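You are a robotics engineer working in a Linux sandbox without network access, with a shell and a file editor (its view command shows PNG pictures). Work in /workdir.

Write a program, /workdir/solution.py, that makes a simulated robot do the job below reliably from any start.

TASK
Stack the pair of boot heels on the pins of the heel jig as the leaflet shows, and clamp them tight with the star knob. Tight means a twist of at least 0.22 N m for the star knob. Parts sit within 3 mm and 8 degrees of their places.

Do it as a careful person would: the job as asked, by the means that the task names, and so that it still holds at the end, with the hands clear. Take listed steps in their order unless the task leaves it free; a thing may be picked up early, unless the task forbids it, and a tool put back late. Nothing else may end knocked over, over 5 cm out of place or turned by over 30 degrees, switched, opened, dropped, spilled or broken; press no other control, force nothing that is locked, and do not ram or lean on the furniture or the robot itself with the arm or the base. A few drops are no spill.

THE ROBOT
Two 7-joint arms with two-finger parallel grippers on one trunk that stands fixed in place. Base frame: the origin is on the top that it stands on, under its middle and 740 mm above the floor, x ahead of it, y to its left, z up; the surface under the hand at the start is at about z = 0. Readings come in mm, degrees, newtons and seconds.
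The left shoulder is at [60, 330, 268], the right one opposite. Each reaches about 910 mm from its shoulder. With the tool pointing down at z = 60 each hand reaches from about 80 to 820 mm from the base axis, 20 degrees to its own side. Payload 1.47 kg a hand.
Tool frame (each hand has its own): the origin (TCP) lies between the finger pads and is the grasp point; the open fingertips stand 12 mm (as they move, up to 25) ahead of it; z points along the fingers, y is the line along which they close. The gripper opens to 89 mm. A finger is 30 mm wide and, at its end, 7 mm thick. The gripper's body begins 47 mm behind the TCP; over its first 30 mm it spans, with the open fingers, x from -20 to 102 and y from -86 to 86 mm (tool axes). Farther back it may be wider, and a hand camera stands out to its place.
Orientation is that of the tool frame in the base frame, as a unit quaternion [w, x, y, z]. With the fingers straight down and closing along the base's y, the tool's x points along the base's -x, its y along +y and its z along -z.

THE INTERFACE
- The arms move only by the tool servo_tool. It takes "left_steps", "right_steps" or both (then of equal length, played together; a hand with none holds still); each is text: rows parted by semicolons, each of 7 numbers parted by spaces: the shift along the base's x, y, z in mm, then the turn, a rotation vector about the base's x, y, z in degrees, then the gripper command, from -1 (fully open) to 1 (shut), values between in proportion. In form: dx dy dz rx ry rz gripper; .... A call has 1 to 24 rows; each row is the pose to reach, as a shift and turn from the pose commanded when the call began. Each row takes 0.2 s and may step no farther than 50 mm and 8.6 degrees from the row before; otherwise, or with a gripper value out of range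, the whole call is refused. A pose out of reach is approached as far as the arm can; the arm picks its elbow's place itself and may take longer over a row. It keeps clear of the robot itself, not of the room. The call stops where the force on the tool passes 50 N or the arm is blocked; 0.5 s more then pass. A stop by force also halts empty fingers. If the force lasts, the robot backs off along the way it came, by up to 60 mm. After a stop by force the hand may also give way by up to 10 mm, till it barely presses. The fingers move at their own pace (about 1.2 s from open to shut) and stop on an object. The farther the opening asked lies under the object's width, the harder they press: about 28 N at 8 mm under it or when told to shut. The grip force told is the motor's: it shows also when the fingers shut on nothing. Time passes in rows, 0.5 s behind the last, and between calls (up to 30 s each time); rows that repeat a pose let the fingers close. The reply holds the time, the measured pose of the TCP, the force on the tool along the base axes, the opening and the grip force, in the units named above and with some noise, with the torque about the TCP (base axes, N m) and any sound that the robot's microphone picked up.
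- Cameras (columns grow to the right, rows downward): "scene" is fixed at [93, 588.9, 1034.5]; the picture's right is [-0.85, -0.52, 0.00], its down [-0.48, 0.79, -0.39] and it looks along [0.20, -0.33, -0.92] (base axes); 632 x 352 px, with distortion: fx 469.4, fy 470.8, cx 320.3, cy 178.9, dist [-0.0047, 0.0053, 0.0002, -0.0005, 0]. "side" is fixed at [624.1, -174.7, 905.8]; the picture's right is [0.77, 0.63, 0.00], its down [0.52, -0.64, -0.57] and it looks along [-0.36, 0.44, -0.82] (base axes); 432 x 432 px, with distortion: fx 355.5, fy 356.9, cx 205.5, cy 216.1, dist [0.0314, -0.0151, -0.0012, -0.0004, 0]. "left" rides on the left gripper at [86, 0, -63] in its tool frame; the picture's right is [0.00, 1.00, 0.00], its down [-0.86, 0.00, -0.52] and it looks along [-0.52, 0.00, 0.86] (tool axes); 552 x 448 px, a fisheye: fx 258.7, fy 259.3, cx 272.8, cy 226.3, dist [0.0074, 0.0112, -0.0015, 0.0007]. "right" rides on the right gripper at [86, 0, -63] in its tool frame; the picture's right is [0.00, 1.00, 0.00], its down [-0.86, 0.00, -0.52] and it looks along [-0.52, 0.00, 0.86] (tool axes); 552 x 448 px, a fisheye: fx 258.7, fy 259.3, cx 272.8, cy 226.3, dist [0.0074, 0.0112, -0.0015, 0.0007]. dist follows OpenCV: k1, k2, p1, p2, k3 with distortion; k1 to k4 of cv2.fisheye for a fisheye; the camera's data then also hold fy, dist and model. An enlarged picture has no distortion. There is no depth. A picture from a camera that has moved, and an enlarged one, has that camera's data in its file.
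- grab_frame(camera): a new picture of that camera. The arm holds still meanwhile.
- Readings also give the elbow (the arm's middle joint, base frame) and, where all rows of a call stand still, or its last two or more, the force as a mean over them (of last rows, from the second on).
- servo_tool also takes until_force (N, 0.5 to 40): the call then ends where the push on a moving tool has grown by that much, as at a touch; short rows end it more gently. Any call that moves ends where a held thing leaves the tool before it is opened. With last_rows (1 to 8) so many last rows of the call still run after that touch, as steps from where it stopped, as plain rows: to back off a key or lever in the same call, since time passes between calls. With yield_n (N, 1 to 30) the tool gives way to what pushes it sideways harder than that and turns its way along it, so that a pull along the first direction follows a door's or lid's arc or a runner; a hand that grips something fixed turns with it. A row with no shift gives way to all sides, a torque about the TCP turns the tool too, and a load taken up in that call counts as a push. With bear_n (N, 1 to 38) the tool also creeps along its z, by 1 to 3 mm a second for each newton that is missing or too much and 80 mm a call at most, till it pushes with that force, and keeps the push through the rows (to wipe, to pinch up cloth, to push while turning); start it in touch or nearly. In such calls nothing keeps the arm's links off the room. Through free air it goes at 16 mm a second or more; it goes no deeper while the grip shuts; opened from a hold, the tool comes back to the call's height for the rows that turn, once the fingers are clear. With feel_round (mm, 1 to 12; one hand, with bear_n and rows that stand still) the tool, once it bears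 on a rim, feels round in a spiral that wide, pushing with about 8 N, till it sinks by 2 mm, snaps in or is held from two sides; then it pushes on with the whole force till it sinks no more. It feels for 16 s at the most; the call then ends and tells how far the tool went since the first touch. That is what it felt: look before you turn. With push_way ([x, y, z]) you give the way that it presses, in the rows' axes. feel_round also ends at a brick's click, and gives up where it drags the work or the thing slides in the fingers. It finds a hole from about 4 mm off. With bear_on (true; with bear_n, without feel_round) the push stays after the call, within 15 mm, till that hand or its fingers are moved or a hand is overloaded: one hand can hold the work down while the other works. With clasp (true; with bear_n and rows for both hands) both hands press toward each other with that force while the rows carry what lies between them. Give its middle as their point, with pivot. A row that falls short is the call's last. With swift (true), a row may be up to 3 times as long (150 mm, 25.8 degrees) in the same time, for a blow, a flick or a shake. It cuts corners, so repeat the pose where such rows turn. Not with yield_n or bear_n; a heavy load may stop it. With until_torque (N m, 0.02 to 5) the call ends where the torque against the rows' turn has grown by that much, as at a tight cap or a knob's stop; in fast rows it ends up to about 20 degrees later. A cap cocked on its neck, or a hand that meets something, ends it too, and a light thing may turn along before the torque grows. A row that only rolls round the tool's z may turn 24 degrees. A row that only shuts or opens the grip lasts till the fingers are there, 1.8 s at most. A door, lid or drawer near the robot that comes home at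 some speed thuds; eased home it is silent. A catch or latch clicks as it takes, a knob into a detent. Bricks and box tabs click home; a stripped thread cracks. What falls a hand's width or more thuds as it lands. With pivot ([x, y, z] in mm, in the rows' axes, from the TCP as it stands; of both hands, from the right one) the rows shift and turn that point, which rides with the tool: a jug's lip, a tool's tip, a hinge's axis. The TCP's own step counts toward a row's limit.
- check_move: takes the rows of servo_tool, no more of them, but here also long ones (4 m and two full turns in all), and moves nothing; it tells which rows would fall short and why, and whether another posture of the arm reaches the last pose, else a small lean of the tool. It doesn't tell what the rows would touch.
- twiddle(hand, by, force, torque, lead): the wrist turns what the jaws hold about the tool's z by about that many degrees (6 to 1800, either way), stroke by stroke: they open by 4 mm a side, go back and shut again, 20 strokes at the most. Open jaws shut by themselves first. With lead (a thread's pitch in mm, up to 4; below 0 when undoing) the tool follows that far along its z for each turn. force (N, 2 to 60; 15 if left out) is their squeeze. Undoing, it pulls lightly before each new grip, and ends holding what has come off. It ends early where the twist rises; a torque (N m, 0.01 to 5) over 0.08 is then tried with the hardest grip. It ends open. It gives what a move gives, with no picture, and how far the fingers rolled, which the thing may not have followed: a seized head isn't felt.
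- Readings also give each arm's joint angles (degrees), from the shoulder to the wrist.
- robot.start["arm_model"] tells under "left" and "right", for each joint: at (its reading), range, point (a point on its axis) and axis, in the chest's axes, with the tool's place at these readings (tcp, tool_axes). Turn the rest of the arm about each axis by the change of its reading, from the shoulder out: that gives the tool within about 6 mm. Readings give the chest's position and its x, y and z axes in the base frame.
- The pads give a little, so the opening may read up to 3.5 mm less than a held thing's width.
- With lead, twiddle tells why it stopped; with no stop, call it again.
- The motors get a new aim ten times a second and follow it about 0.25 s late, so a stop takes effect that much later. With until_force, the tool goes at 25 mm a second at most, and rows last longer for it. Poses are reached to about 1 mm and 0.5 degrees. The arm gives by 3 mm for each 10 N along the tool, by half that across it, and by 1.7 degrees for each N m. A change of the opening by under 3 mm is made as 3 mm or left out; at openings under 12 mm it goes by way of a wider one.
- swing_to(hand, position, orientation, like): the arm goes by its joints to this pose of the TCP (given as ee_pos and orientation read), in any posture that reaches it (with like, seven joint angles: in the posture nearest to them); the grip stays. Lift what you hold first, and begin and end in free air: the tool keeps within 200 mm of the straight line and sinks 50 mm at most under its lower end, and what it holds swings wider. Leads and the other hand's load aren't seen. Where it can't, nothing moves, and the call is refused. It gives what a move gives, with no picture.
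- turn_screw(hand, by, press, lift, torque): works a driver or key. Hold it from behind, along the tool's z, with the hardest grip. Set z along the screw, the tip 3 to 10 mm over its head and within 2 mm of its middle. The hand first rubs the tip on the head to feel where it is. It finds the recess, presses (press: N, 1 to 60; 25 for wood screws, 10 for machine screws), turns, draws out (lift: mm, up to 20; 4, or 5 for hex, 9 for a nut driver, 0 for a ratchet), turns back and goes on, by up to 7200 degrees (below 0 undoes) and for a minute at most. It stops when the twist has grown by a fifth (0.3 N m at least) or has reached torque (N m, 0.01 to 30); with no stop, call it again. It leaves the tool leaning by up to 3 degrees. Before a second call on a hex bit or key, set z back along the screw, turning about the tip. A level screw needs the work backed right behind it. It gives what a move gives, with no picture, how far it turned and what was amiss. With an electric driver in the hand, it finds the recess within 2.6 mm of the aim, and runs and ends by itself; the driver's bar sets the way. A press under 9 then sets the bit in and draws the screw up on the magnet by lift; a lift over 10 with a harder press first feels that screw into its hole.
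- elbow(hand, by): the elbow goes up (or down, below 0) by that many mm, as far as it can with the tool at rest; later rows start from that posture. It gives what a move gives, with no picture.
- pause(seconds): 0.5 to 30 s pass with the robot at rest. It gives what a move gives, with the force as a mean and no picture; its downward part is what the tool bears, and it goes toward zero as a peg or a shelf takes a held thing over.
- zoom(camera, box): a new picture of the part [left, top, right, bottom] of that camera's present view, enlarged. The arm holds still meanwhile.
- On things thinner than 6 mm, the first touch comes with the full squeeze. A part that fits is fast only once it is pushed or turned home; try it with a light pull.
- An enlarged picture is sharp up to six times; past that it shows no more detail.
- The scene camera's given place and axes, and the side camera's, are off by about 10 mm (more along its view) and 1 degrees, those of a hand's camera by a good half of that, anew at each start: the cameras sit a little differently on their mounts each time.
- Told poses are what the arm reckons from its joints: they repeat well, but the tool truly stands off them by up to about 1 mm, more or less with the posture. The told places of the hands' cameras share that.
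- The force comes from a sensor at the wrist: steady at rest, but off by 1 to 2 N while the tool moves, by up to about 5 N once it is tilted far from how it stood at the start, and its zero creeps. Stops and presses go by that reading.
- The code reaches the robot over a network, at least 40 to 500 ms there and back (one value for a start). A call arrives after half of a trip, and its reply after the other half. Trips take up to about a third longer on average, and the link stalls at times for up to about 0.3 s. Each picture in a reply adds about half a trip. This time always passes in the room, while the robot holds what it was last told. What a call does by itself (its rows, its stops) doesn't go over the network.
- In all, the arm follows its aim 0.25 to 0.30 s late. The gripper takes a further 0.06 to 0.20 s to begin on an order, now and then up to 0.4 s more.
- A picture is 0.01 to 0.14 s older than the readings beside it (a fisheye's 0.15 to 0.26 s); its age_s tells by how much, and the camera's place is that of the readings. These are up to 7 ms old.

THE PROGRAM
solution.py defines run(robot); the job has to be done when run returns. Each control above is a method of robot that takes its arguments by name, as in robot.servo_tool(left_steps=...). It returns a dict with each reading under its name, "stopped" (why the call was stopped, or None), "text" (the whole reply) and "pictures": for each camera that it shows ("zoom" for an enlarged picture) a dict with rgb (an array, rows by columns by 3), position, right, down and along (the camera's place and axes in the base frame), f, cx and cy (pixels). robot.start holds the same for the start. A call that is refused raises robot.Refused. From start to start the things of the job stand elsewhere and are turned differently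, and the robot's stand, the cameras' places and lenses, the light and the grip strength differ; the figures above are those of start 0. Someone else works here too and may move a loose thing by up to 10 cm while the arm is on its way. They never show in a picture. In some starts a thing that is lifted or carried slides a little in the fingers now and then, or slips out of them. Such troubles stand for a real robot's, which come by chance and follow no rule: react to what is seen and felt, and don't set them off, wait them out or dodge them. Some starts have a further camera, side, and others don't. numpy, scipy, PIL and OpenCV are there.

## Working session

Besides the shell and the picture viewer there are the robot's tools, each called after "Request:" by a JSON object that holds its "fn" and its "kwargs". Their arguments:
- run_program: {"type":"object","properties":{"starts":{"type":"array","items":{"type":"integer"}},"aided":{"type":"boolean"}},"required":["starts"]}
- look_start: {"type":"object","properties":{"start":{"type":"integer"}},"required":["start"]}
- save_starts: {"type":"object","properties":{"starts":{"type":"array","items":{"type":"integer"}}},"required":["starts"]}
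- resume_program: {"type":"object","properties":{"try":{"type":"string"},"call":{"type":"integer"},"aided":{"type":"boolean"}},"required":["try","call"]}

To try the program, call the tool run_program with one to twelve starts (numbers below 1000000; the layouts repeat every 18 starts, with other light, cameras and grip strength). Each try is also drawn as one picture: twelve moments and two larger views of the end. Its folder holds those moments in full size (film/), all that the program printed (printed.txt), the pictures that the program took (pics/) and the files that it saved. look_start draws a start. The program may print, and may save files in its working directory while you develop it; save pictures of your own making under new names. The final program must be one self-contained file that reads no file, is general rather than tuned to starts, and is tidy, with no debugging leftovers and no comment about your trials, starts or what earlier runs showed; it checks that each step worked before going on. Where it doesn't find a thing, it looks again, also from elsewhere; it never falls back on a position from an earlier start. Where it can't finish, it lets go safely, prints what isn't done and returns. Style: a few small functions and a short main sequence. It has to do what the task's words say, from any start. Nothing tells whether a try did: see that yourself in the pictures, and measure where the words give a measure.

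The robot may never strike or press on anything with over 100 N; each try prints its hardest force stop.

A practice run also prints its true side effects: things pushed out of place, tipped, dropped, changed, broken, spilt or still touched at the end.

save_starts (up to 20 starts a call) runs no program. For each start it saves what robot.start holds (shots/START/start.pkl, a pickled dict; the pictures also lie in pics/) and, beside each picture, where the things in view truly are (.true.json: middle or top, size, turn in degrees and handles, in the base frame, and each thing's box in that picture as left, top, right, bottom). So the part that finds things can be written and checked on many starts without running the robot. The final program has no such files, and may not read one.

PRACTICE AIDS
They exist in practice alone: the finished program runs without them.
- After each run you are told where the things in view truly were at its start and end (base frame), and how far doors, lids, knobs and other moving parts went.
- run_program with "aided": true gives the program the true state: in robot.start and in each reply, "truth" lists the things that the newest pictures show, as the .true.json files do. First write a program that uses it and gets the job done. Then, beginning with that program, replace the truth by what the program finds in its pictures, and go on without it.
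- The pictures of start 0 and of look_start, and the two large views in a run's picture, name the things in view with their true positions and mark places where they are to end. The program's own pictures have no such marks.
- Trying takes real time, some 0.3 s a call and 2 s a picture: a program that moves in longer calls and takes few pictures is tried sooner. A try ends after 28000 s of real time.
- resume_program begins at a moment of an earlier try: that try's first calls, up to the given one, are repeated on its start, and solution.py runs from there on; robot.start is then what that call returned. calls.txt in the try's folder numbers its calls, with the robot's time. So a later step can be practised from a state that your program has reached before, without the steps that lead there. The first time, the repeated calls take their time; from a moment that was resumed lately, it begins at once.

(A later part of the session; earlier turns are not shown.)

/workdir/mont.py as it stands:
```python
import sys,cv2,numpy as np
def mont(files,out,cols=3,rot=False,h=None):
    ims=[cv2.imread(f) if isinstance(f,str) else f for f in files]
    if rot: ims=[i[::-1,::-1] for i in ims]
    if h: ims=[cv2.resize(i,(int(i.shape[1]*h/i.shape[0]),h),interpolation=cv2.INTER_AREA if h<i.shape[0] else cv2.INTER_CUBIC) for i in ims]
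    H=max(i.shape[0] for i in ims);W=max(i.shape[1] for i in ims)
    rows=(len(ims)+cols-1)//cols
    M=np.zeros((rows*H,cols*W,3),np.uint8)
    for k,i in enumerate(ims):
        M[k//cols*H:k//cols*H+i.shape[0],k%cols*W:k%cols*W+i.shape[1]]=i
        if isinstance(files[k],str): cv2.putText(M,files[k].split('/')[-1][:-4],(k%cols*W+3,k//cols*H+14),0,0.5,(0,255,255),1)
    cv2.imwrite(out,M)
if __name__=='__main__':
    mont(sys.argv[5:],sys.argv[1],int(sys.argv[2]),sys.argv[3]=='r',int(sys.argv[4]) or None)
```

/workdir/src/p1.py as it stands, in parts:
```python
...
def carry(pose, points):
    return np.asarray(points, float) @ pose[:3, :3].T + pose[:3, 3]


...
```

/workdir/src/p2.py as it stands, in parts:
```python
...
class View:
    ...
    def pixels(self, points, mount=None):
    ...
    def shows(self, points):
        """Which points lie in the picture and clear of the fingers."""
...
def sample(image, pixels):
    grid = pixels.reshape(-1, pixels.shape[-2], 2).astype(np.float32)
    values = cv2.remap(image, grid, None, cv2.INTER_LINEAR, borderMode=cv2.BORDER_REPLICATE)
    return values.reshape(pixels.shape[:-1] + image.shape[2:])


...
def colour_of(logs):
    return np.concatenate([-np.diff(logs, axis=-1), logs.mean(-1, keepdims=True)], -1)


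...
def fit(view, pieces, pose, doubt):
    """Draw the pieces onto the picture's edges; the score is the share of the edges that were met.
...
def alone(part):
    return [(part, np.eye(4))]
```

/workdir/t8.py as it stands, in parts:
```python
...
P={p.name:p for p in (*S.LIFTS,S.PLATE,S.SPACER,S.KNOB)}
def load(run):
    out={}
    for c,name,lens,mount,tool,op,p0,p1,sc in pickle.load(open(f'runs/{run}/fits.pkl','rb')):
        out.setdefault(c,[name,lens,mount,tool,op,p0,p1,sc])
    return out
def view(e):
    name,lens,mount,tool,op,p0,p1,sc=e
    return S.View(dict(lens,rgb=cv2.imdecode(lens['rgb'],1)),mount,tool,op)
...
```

Request:
{"fn": "run_program", "kwargs": {"starts": [18,19,20,21,22,23]}}

```text
start 18: the program ran to its end; ended at 647 s after 520 calls; force stops 0; side effects: none; picture: runs/024_start18/film.png
truly, at the start (base frame, mm): rubber top piece middle [264.0, 489.0, 25.0], turned -75.0 degrees; rubber top piece middle [166.0, -65.0, 25.0], turned -96.0 degrees; dark leather lift middle [206.0, 373.0, 24.0], turned -69.0 degrees; dark leather lift middle [181.0, 26.0, 24.0], turned -99.0 degrees; pale leather lift middle [176.0, 460.0, 24.0], turned -72.0 degrees; pale leather lift middle [257.0, -80.0, 24.0], turned -99.0 degrees; fibre seat lift middle [292.0, 402.0, 24.0], turned -72.0 degrees; fibre seat lift middle [271.0, 11.0, 24.0], turned -102.0 degrees; press plate middle [428.0, 125.0, 18.0], turned -120.0 degrees; brass spacer middle [487.0, -87.0, 5.0], turned 70.0 degrees; star knob middle [423.0, 280.0, 14.0], turned -68.0 degrees; lift board middle [218.0, -27.0, 11.0], turned -99.0 degrees; lift board middle [234.0, 431.0, 11.0], turned -72.0 degrees; wooden block middle [428.0, 125.0, 7.0], turned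 -120.0 degrees; hook punch middle [315.0, -202.0, 31.0], turned 90.0 degrees; eyelet die middle [261.0, -202.0, 22.0], turned 90.0 degrees
truly, at the end (base frame, mm): rubber top piece middle [256.0, 480.0, 25.0], turned -74.0 degrees; rubber top piece middle [149.0, -71.0, 25.0], turned -97.0 degrees; dark leather lift middle [318.0, 233.0, 15.0], turned 90.0 degrees; dark leather lift middle [162.0, 3.0, 21.0], turned -100.0 degrees; pale leather lift middle [176.0, 460.0, 24.0], turned -71.0 degrees; pale leather lift middle [256.0, -80.0, 24.0], turned -99.0 degrees; fibre seat lift middle [294.0, 399.0, 24.0], turned -75.0 degrees; fibre seat lift middle [271.0, 11.0, 24.0], turned -102.0 degrees; press plate middle [428.0, 125.0, 18.0], turned -120.0 degrees; brass spacer middle [487.0, -87.0, 5.0], turned 70.0 degrees; star knob middle [423.0, 280.0, 14.0], turned -68.0 degrees
Looking again: test drop.
Looking again: test drop.
Looking again: test drop.
Looking again: something is in the way beside the dark leather lift.
Looking again: the fingers missed the dark leather lift.
Looking again: test drop.
Stopped: the dark leather lift could not be put in its place. Still to do: put on the dark leather lift, put on the pale leather lift, put on the pale leather lift, put on the fibre seat lift, put on the fibre seat lift, put on the press plate, put on the brass spacer, put on the star knob, tighten the star knob.

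start 19: the program ran to its end; ended at 1566 s after 1004 calls; force stops 0; side effects: none; picture: runs/024_start19/film.png
truly, at the start (base frame, mm): rubber top piece middle [271.0, 580.0, 25.0], turned -105.0 degrees; rubber top piece middle [251.0, 19.0, 25.0], turned -79.0 degrees; dark leather lift middle [162.0, 509.0, 24.0], turned -99.0 degrees; dark leather lift middle [238.0, 110.0, 24.0], turned -82.0 degrees; pale leather lift middle [181.0, 599.0, 24.0], turned -102.0 degrees; pale leather lift middle [342.0, 32.0, 24.0], turned -82.0 degrees; fibre seat lift middle [252.0, 490.0, 24.0], turned -102.0 degrees; fibre seat lift middle [328.0, 123.0, 24.0], turned -85.0 degrees; press plate middle [393.0, 430.0, 18.0], turned -69.0 degrees; brass spacer middle [224.0, 395.0, 5.0], turned 86.0 degrees; star knob middle [547.0, 52.0, 14.0], turned 177.0 degrees; lift board middle [289.0, 71.0, 11.0], turned -82.0 degrees; die spring middle [421.0, -102.0, 31.0], turned 90.0 degrees; hook punch middle [315.0, -102.0, 31.0], turned 90.0 degrees; nylon collar middle [365.0, -102.0, 14.0], turned 90.0 degrees; eyelet punch middle [315.0, -146.0, 31.0], turned 90.0 degrees
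truly, at the end (base frame, mm): rubber top piece middle [260.0, 579.0, 25.0], turned -105.0 degrees; rubber top piece middle [218.0, 9.0, 25.0], turned -77.0 degrees; dark leather lift middle [175.0, 538.0, 20.0], turned -100.0 degrees; dark leather lift middle [284.0, 214.0, 15.0], turned -96.0 degrees; pale leather lift middle [318.0, 333.0, 15.0], turned -91.0 degrees; pale leather lift middle [318.0, 247.0, 19.0], turned -90.0 degrees; fibre seat lift middle [252.0, 490.0, 24.0], turned -102.0 degrees; fibre seat lift middle [328.0, 123.0, 24.0], turned -85.0 degrees; press plate middle [393.0, 430.0, 18.0], turned -69.0 degrees; brass spacer middle [224.0, 395.0, 5.0], turned 86.0 degrees; star knob middle [547.0, 52.0, 14.0], turned 177.0 degrees
Looking again: test drop.
Looking again: test drop.
Looking again: test drop.
Looking again: the dark leather lift is out of reach.
Looking again: the dark leather lift is out of reach.
Looking again: test drop.
Looking again: test drop.
Looking again: test drop.
Stopped: the pale leather lift could not be put in its place. Still to do: put on the pale leather lift, put on the fibre seat lift, put on the fibre seat lift, put on the press plate, put on the brass spacer, put on the star knob, tighten the star knob.

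start 20: the program ran to its end; ended at 656 s after 473 calls; force stops 0; side effects: none; picture: runs/024_start20/film.png
truly, at the start (base frame, mm): rubber top piece middle [263.0, 203.0, 25.0], turned -102.0 degrees; rubber top piece middle [260.0, -331.0, 25.0], turned -82.0 degrees; dark leather lift middle [158.0, 127.0, 24.0], turned -96.0 degrees; dark leather lift middle [251.0, -239.0, 24.0], turned -85.0 degrees; pale leather lift middle [171.0, 217.0, 24.0], turned -99.0 degrees; pale leather lift middle [351.0, -323.0, 24.0], turned -85.0 degrees; fibre seat lift middle [248.0, 112.0, 24.0], turned -99.0 degrees; fibre seat lift middle [343.0, -231.0, 24.0], turned -88.0 degrees; press plate middle [381.0, 13.0, 18.0], turned -68.0 degrees; brass spacer middle [116.0, -107.0, 5.0], turned -160.0 degrees; star knob middle [136.0, -26.0, 14.0], turned -125.0 degrees; heel leaflet middle [574.0, -60.0, 133.0], turned -88.0 degrees; wooden block middle [381.0, 13.0, 7.0], turned -68.0 degrees; lift board middle [210.0, 165.0, 11.0], turned -99.0 degrees; lift board middle [301.0, -281.0, 11.0], turned -85.0 degrees
truly, at the end (base frame, mm): rubber top piece middle [269.0, -17.0, 16.0], turned -90.0 degrees; rubber top piece middle [250.0, -326.0, 25.0], turned -81.0 degrees; dark leather lift middle [80.0, 109.0, 8.0], turned -131.0 degrees; dark leather lift middle [231.0, -169.0, 9.0], turned 93.0 degrees; pale leather lift middle [171.0, 217.0, 24.0], turned -99.0 degrees; pale leather lift middle [352.0, -322.0, 24.0], turned -85.0 degrees; fibre seat lift middle [248.0, 112.0, 24.0], turned -99.0 degrees; fibre seat lift middle [343.0, -230.0, 24.0], turned -88.0 degrees; press plate middle [381.0, 13.0, 18.0], turned -68.0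 degrees; brass spacer middle [116.0, -107.0, 5.0], turned -160.0 degrees; star knob middle [136.0, -26.0, 14.0], turned -125.0 degrees
Looking again: test drop.
Looking again: test drop.
Looking again: test drop.
Looking again: something is in the way beside the dark leather lift.
Looking again: something is in the way beside the dark leather lift.
Looking again: something is in the way beside the dark leather lift.
Looking again: something is in the way beside the dark leather lift.
Looking again: something is in the way beside the dark leather lift.
Looking again: something is in the way beside the dark leather lift.
Looking again: something is in the way beside the dark leather lift.
Stopped: the dark leather lift could not be put in its place. Still to do: put on the dark leather lift, put on the pale leather lift, put on the pale leather lift, put on the fibre seat lift, put on the fibre seat lift, put on the press plate, put on the brass spacer, put on the star knob, tighten the star knob.

start 21: the program ran to its end; ended at 785 s after 629 calls; force stops 0; side effects: none; picture: runs/024_start21/film.png
truly, at the start (base frame, mm): rubber top piece middle [340.0, 322.0, 25.0], turned -71.0 degrees; rubber top piece middle [196.0, -300.0, 25.0], turned -89.0 degrees; dark leather lift middle [289.0, 203.0, 24.0], turned -65.0 degrees; dark leather lift middle [200.0, -208.0, 24.0], turned -92.0 degrees; pale leather lift middle [254.0, 288.0, 24.0], turned -68.0 degrees; pale leather lift middle [288.0, -304.0, 24.0], turned -92.0 degrees; fibre seat lift middle [374.0, 237.0, 24.0], turned -68.0 degrees; fibre seat lift middle [291.0, -212.0, 24.0], turned -95.0 degrees; press plate middle [421.0, 41.0, 18.0], turned -86.0 degrees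; brass spacer middle [434.0, -108.0, 5.0], turned 105.0 degrees; star knob middle [386.0, -171.0, 14.0], turned 179.0 degrees; heel leaflet middle [581.0, 39.0, 133.0], turned -88.0 degrees; lift board middle [314.0, 262.0, 11.0], turned -68.0 degrees; wooden block middle [421.0, 41.0, 7.0], turned -86.0 degrees
truly, at the end (base frame, mm): rubber top piece middle [340.0, 331.0, 25.0], turned -72.0 degrees; rubber top piece middle [204.0, -300.0, 25.0], turned -89.0 degrees; dark leather lift middle [289.0, 203.0, 24.0], turned -65.0 degrees; dark leather lift middle [319.0, 33.0, 15.0], turned -90.0 degrees; pale leather lift middle [254.0, 288.0, 24.0], turned -68.0 degrees; pale leather lift middle [318.0, -53.0, 15.0], turned -91.0 degrees; fibre seat lift middle [374.0, 237.0, 24.0], turned -68.0 degrees; fibre seat lift middle [291.0, -212.0, 24.0], turned -95.0 degrees; press plate middle [421.0, 41.0, 18.0], turned -86.0 degrees; brass spacer middle [434.0, -108.0, 5.0], turned 105.0 degrees; star knob middle [386.0, -171.0, 14.0], turned 179.0 degrees
Looking again: test drop.
Looking again: test drop.
Looking again: test drop.
Looking again: something is in the way beside the dark leather lift.
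Looking again: the fingers missed the dark leather lift.
Looking again: test drop.
Stopped: the pale leather lift could not be put in its place. Still to do: put on the pale leather lift, put on the pale leather lift, put on the fibre seat lift, put on the fibre seat lift, put on the press plate, put on the brass spacer, put on the star knob, tighten the star knob.

start 22: the program ran to its end; ended at 792 s after 571 calls; force stops 0; side effects: none; picture: runs/024_start22/film.png
truly, at the start (base frame, mm): rubber top piece middle [326.0, 260.0, 25.0], turned -101.0 degrees; rubber top piece middle [256.0, -321.0, 25.0], turned -96.0 degrees; dark leather lift middle [221.0, 182.0, 24.0], turned -95.0 degrees; dark leather lift middle [269.0, -230.0, 24.0], turned -99.0 degrees; pale leather lift middle [234.0, 273.0, 24.0], turned -98.0 degrees; pale leather lift middle [346.0, -335.0, 24.0], turned -99.0 degrees; fibre seat lift middle [312.0, 169.0, 24.0], turned -98.0 degrees; fibre seat lift middle [360.0, -244.0, 24.0], turned -102.0 degrees; press plate middle [387.0, -35.0, 18.0], turned -88.0 degrees; brass spacer middle [164.0, -178.0, 5.0], turned -57.0 degrees; star knob middle [117.0, 58.0, 14.0], turned 27.0 degrees; heel leaflet middle [549.0, -103.0, 133.0], turned -90.0 degrees; lift board middle [273.0, 221.0, 11.0], turned -98.0 degrees; wooden block middle [387.0, -35.0, 7.0], turned -88.0 degrees
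truly, at the end (base frame, mm): rubber top piece middle [320.0, 242.0, 24.0], turned -100.0 degrees; rubber top piece middle [260.0, -325.0, 25.0], turned -96.0 degrees; dark leather lift middle [268.0, -17.0, 15.0], turned -89.0 degrees; dark leather lift middle [268.0, -103.0, 15.0], turned -91.0 degrees; pale leather lift middle [268.0, -103.0, 21.0], turned -91.0 degrees; pale leather lift middle [180.0, -91.0, 3.0], turned -24.0 degrees; fibre seat lift middle [312.0, 169.0, 24.0], turned -98.0 degrees; fibre seat lift middle [360.0, -244.0, 24.0], turned -102.0 degrees; press plate middle [387.0, -35.0, 18.0], turned -88.0 degrees; brass spacer middle [164.0, -178.0, 5.0], turned -57.0 degrees; star knob middle [117.0, 58.0, 14.0], turned 27.0 degrees
Looking again: test drop.
Looking again: test drop.
Looking again: the dark leather lift is not where it was seen.
Looking again: the fingers missed the dark leather lift.
Looking again: the fingers missed the pale leather lift.
Looking again: test drop.
Stopped: the pale leather lift could not be put in its place. Still to do: put on the pale leather lift, put on the pale leather lift, put on the fibre seat lift, put on the fibre seat lift, put on the press plate, put on the brass spacer, put on the star knob, tighten the star knob.

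start 23: the program ran to its end; ended at 584 s after 408 calls; force stops 1, the hardest at 50 N; side effects: none; picture: runs/024_start23/film.png
truly, at the start (base frame, mm): rubber top piece middle [303.0, 349.0, 25.0], turned -90.0 degrees; rubber top piece middle [173.0, -207.0, 25.0], turned -82.0 degrees; dark leather lift middle [217.0, 252.0, 24.0], turned -84.0 degrees; dark leather lift middle [164.0, -116.0, 24.0], turned -85.0 degrees; pale leather lift middle [211.0, 344.0, 24.0], turned -87.0 degrees; pale leather lift middle [264.0, -200.0, 24.0], turned -85.0 degrees; fibre seat lift middle [308.0, 258.0, 24.0], turned -87.0 degrees; fibre seat lift middle [256.0, -108.0, 24.0], turned -88.0 degrees; press plate middle [427.0, 119.0, 18.0], turned -112.0 degrees; brass spacer middle [507.0, -156.0, 5.0], turned -145.0 degrees; star knob middle [357.0, -56.0, 14.0], turned 123.0 degrees; wooden block middle [427.0, 119.0, 7.0], turned -112.0 degrees; heel leaflet middle [619.0, 105.0, 133.0], turned -91.0 degrees; lift board middle [260.0, 301.0, 11.0], turned -87.0 degrees; lift board middle [214.0, -158.0, 11.0], turned -85.0 degrees
truly, at the end (base frame, mm): rubber top piece middle [321.0, 365.0, 25.0], turned -95.0 degrees; rubber top piece middle [179.0, -219.0, 25.0], turned -84.0 degrees; dark leather lift middle [217.0, 252.0, 24.0], turned -84.0 degrees; dark leather lift middle [319.0, 47.0, 15.0], turned -91.0 degrees; pale leather lift middle [211.0, 344.0, 24.0], turned -87.0 degrees; pale leather lift middle [264.0, -200.0, 24.0], turned -85.0 degrees; fibre seat lift middle [308.0, 258.0, 24.0], turned -87.0 degrees; fibre seat lift middle [256.0, -108.0, 24.0], turned -88.0 degrees; press plate middle [427.0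, 119.0, 18.0], turned -112.0 degrees; brass spacer middle [507.0, -156.0, 5.0], turned -145.0 degrees; star knob middle [357.0, -56.0, 14.0], turned 123.0 degrees
Looking again: test drop.
Looking again: test drop.
Looking again: the fingers missed the dark leather lift.
Looking again: the fingers missed the dark leather lift.
Looking again: the fingers missed the dark leather lift.
Looking again: the fingers missed the dark leather lift.
Looking again: the fingers missed the dark leather lift.
Stopped: the dark leather lift could not be put in its place. Still to do: put on the dark leather lift, put on the dark leather lift, put on the pale leather lift, put on the pale leather lift, put on the fibre seat lift, put on the fibre seat lift, put on the press plate, put on the brass spacer, put on the star knob, tighten the star knob.
```

```bash
cd /workdir; grep -h -A3 'DROP rubber' runs/024_start2[0-3]/dbg.txt | grep -E 'seated' | cut -c1-120; c=$(grep -A3 'DROP rubber' runs/024_start23/dbg.txt | grep seated | head -1 | awk '{printf "%03d",$1}'); sed -n '/FIND dark/,$p' runs/024_start23/dbg.txt | cut -c1-140 | head -40;  python mont.py v/a.png 3 r 420 runs/024_start23/fit_$c.jpg
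```

```text
 50    79   seated True 0.82 [ 0.26  0.12 -0.7   0.03 -0.36  0.06]
 49    73   seated True 0.78 [ 0.94 -0.25 -0.15  0.27 -0.33 -0.07]
 91   131   seated True 0.82 [ 0.53 -0.13 -0.33 -1.31 -0.37 -0.07]
 52    82   seated True 0.82 [ 0.94 -0.21 -0.31 -0.98 -0.08  0.22]
 75   115   seated True 0.70 [ 1.12  0.1   1.6   0.33  0.34 -0.01]
 51    82   seated True 0.78 [1.24 0.   1.51 0.15 0.62 0.01]
 92   142   seated True 0.66 [-0.47 -0.02 -2.68  0.47 -1.6   0.17]
 92   142 FIND dark leather lift 0.92 [ 166.   -116.99   21.  ] 5
 94   146   plan right cost 2 head 5 tilt 0 seat 0
 98   151   exam 0.96 [ 164.3  -117.06   21.  ] [-1.7   0.07  0.    0.    0.    0.34] lean 0
 99   155   feel left [ 0.28 -0.08 -0.35] F [-0.1 -0.3 -0.4]
101   156   exam 0.93 [ 164.4  -117.05   21.  ] [ 0.09 -0.01  0.    0.    0.   -0.01] lean 0
102   159   feel left [-0.11  0.22  0.65] F [-0.2  0.  -0.4]
103   160   grasp w 53.3
107   166   jig 0.46 [ 0.  0.  0.  0.  0. -0.]
110   168   inhand 0.96 [-0.5  -0.34 -0.87  0.    0.1  -0.45] w 53.3
115   176   feel left [-0.13  0.4  -0.74] F [-0.1  0.  -0.8]
122   183   seated False 0.79 [ 3.36  0.17  0.22 -0.04 -1.79 -0.  ]
132   199 survey ['right']
132   199 FIND dark leather lift 1.11 [318.    45.52  21.  ] 0
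133   199   plan right cost 2 head 0 tilt 0 seat 0
137   206   exam 0.83 [320.92  45.06  15.17] [ 2.92 -0.46 -5.83  0.    0.   -1.15] lean 0
138   206   plan right cost 2 head -1 tilt 0 seat 0
142   211   exam 0.81 [323.53  45.12  18.57] [ 2.61  0.11  3.4   0.26 -3.92  0.7 ] lean 4
144   216   feel left [0.05 0.1  0.52] F [-0.4  0.  -0.4]
146   218   exam 0.79 [323.2   45.33  16.56] [-0.47  0.2  -1.99 -0.22  3.93  0.44] lean 0
151   225   feel left [ 0.4   0.18 -0.11] F [-0.2  0.2 -0.6]
152   227   !! grasp the fingers missed the dark leather lift
152   227   !! fetch the fingers missed the dark leather lift
162   239   seated False 0.67 [ 3.04 -0.3  -0.22  0.58 -3.05  0.39]
172   256 survey ['right']
172   256 FIND dark leather lift 1.11 [322.    45.53  21.  ] 0
173   256   plan right cost 102 head 0 tilt 0 seat 0
177   262   exam 0.82 [321.74  45.06  15.49] [-0.26 -0.47 -5.51  0.    0.   -0.86] lean 0
178   262   plan right cost 102 head -1 tilt 0 seat 0
181   267   exam 0.81 [324.43  45.48  19.28] [ 2.69  0.45  3.79 -0.08 -4.01  0.94] lean 4
183   272   feel left [ 0.31  0.42 -0.31] F [-0.6  0.1 -0.7]
185   274   exam 0.77 [322.27  45.41  15.1 ] [-2.45 -0.06 -4.02  0.12  4.01  0.15] lean 0
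188   278   feel left [ 0.33 -0.1   0.55] F [-0.1  0.4 -0.8]
189   280   !! grasp the fingers missed the dark leather lift
189   280   !! fetch the fingers missed the dark leather lift
199   292   seated False 0.52 [ 2.16  0.02 -1.71 -0.03 -2.89 -0.9 ]
209   310 survey ['right']
209   310 FIND dark leather lift 1.07 [320.    48.04  21.  ] 0
210   310   plan right cost 202 head 0 tilt 0 seat 0
214   316   exam 0.81 [322.81  46.04  16.81] [ 2.81 -2.   -4.19  0.    0.   -0.28] lean 0
215   316   plan right cost 202 head 0 tilt 0 seat 0
```

View /workdir/v/a.png

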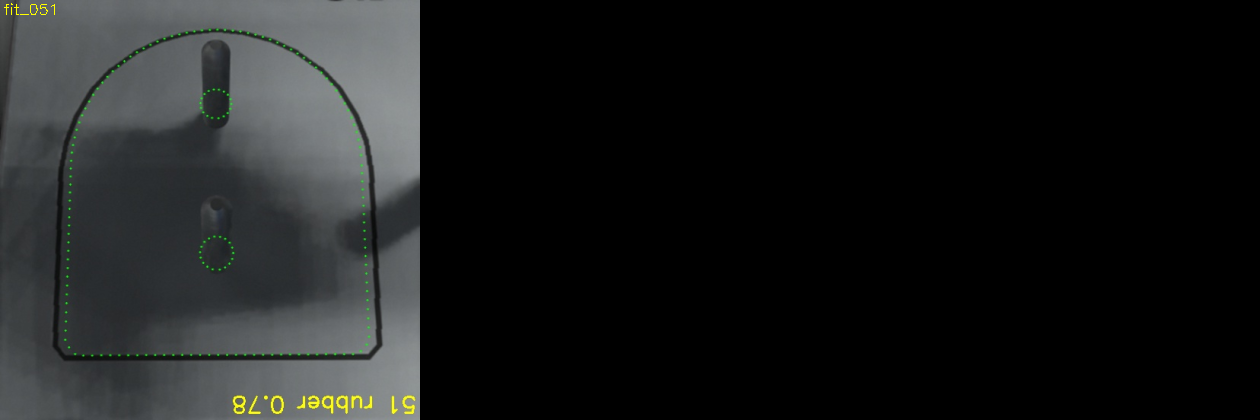

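```bash
cd /workdir; cat > t9.py <<'EOF'
from t8 import *
import re,collections
res=collections.defaultdict(list)
order=[*S.LIFTS,S.PLATE,S.SPACER,S.KNOB]
def col(v,part,pose,depth):
    return S.sample(v.image,v.pixels(S.carry(pose,np.c_[part.rim[:,:2]-part.rim[:,2:]*depth,[part.height]*len(part.rim)])))
def feats(v,part,pose):
    i,o=col(v,part,pose,2.5),col(v,part,pose,-2.5)
    ok=v.shows(S.carry(pose,np.c_[part.rim[:,:2]+part.rim[:,2:]*2.5,[part.height]*len(part.rim)]))
    c=np.linalg.norm(i-o,axis=1)[ok]
    return [*np.percentile(c,[25,50,75]),*np.median(S.colour_of(i),0)]
for run in sorted(glob.glob('runs/023_start*')+glob.glob('runs/024_start*')):
    L=load(run[5:]); n=run.split('start')[1]; drop=False
    for l in open(run+'/dbg.txt'):
        if 'DROP' in l: drop=True
        if 'FIND' in l: drop=False
        if 'seated True' in l and ('023' in run or drop):
            c=int(l.split()[0]); e=L[c]; v=view(e); part=P[e[0]]; pose=e[5]
            f=S.fit(v,S.alone(part),pose,(1,1,1,.5,.5,2,part.give))
            res[('absent ' if drop else '')+part.name].append(feats(v,part,f.pose))
for k,r in res.items():
    r=np.array(r,float); print('%-26s'%k,len(r),r.min(0),r.max(0))
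EOF
python t9.py;  sed -n '/DROP dark/,$p' runs/024_start20/dbg.txt | tail -22 | cut -c1-140 | head -16; grep -B6 'out of reach' runs/024_start19/dbg.txt | cut -c1-140 | head -9
```

```text
rubber top piece           24 [ 1.06  1.72  1.89 -0.04 -0.05  3.56] [1.52 2.06 2.21 0.08 0.07 3.93]
dark leather lift          24 [1.16 1.31 1.51 0.31 0.2  3.8 ] [1.4  1.51 1.71 0.42 0.31 4.17]
pale leather lift          24 [0.39 0.44 0.6  0.15 0.29 4.7 ] [0.47 0.58 1.09 0.24 0.41 5.02]
fibre seat lift            24 [0.79 1.17 1.33 0.82 0.1  3.98] [1.11 1.32 1.62 0.93 0.23 4.33]
press plate                12 [ 0.68  0.9   1.11 -0.38 -0.45  4.07] [ 0.89  1.16  1.5  -0.27 -0.35  4.44]
brass spacer               11 [1.14 1.44 1.48 0.21 0.94 3.69] [1.44 1.54 1.93 0.32 1.15 4.47]
star knob                  11 [ 0.35  1.12  1.31 -0.05 -0.05  3.22] [0.9  2.17 3.11 0.07 0.06 3.82]
absent rubber top piece    11 [ 0.03  0.08  0.15 -0.09 -0.08  4.57] [0.06 0.22 1.57 0.12 0.07 4.89]
absent dark leather lift   2 [ 0.03  0.07  0.11 -0.09 -0.05  4.75] [ 0.05  0.13  0.25 -0.02 -0.03  4.78]
402   555   exam 0.96 [ 231.27 -168.22    6.3 ] [ 0.24 -0.12  0.28 -0.07  0.11  0.01] lean 13
404   558     stopped: stopped in row 4 (right hand): the force on the tool changed by as much as was asked; the commanded pose now lies on 
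404   558   feel left [ 0.19 -1.26  6.99] F [-0.2 -0.1  2.3]
404   558   !! grasp something is in the way beside the dark leather lift
404   558   !! fetch something is in the way beside the dark leather lift
413   570   seated False 0.67 [ 2.89 -0.09  0.42  0.09 -2.85  0.11]
432   596 survey ['right']
432   596 survey ['right', 'left']
443   616 survey ['right']
443   616 FIND dark leather lift 0.77 [ 229.75 -169.25    4.06] 9
444   616   plan right cost 501 head 9 tilt 0 seat 0
448   623   exam 0.92 [ 231.9  -167.48    7.56] [ 2.4   1.4   3.5  11.47 -2.69 -5.22] lean 12
449   623   plan right cost 511 head 5 tilt 6 seat 0
453   627   exam 0.94 [ 231.35 -167.73    6.4 ] [-0.61 -0.44 -1.07  1.96  0.94 -0.84] lean 14
455   633   feel left [ 0.04 -0.78  0.47] F [0.3 0.1 0.6]
457   634   exam 0.94 [ 231.17 -167.9     5.94] [-0.19 -0.26 -0.41 -0.04  0.15  0.02] lean 14
193   305   feel left [-0.18  0.04 -0.08] F [-0.5  0.2  0.2]
194   307   grasp w 53.3
196   311 DROP dark leather lift [-6.91 -1.06 68.84]
206   323   seated False 0.58 [ 2.33  0.11 -0.01 -0.32 -2.31  0.05]
216   341 survey ['right']
216   341 FIND dark leather lift 0.86 [284.16 213.45   6.82] -6
216   341   !! choose the dark leather lift is out of reach
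216   341   !! fetch the dark leather lift is out of reach
224   353   seated True 0.74 [ 2.45  0.18 -0.63 -0.11 -3.25 -0.02]
```

```bash
cd /workdir; grep -l 'left the tool' runs/*/dbg.txt runs/*/printed.txt 2>/dev/null | tr '\n' ' '; grep -c FIND runs/0[012]*/dbg.txt 2>/dev/null | awk -F: '{s+=$2} END {print "finds",s}'; python mont.py v/a.png 3 r 480 runs/024_start20/fit_448.jpg runs/024_start20/fit_457.jpg runs/024_start19/fit_224.jpg
```

```text
runs/022_start0/dbg.txt runs/022_start10/dbg.txt runs/023_start16/dbg.txt runs/023_start17/dbg.txt runs/024_start22/dbg.txt runs/022_start0/printed.txt runs/022_start10/printed.txt runs/023_start16/printed.txt runs/023_start17/printed.txt finds 337
```

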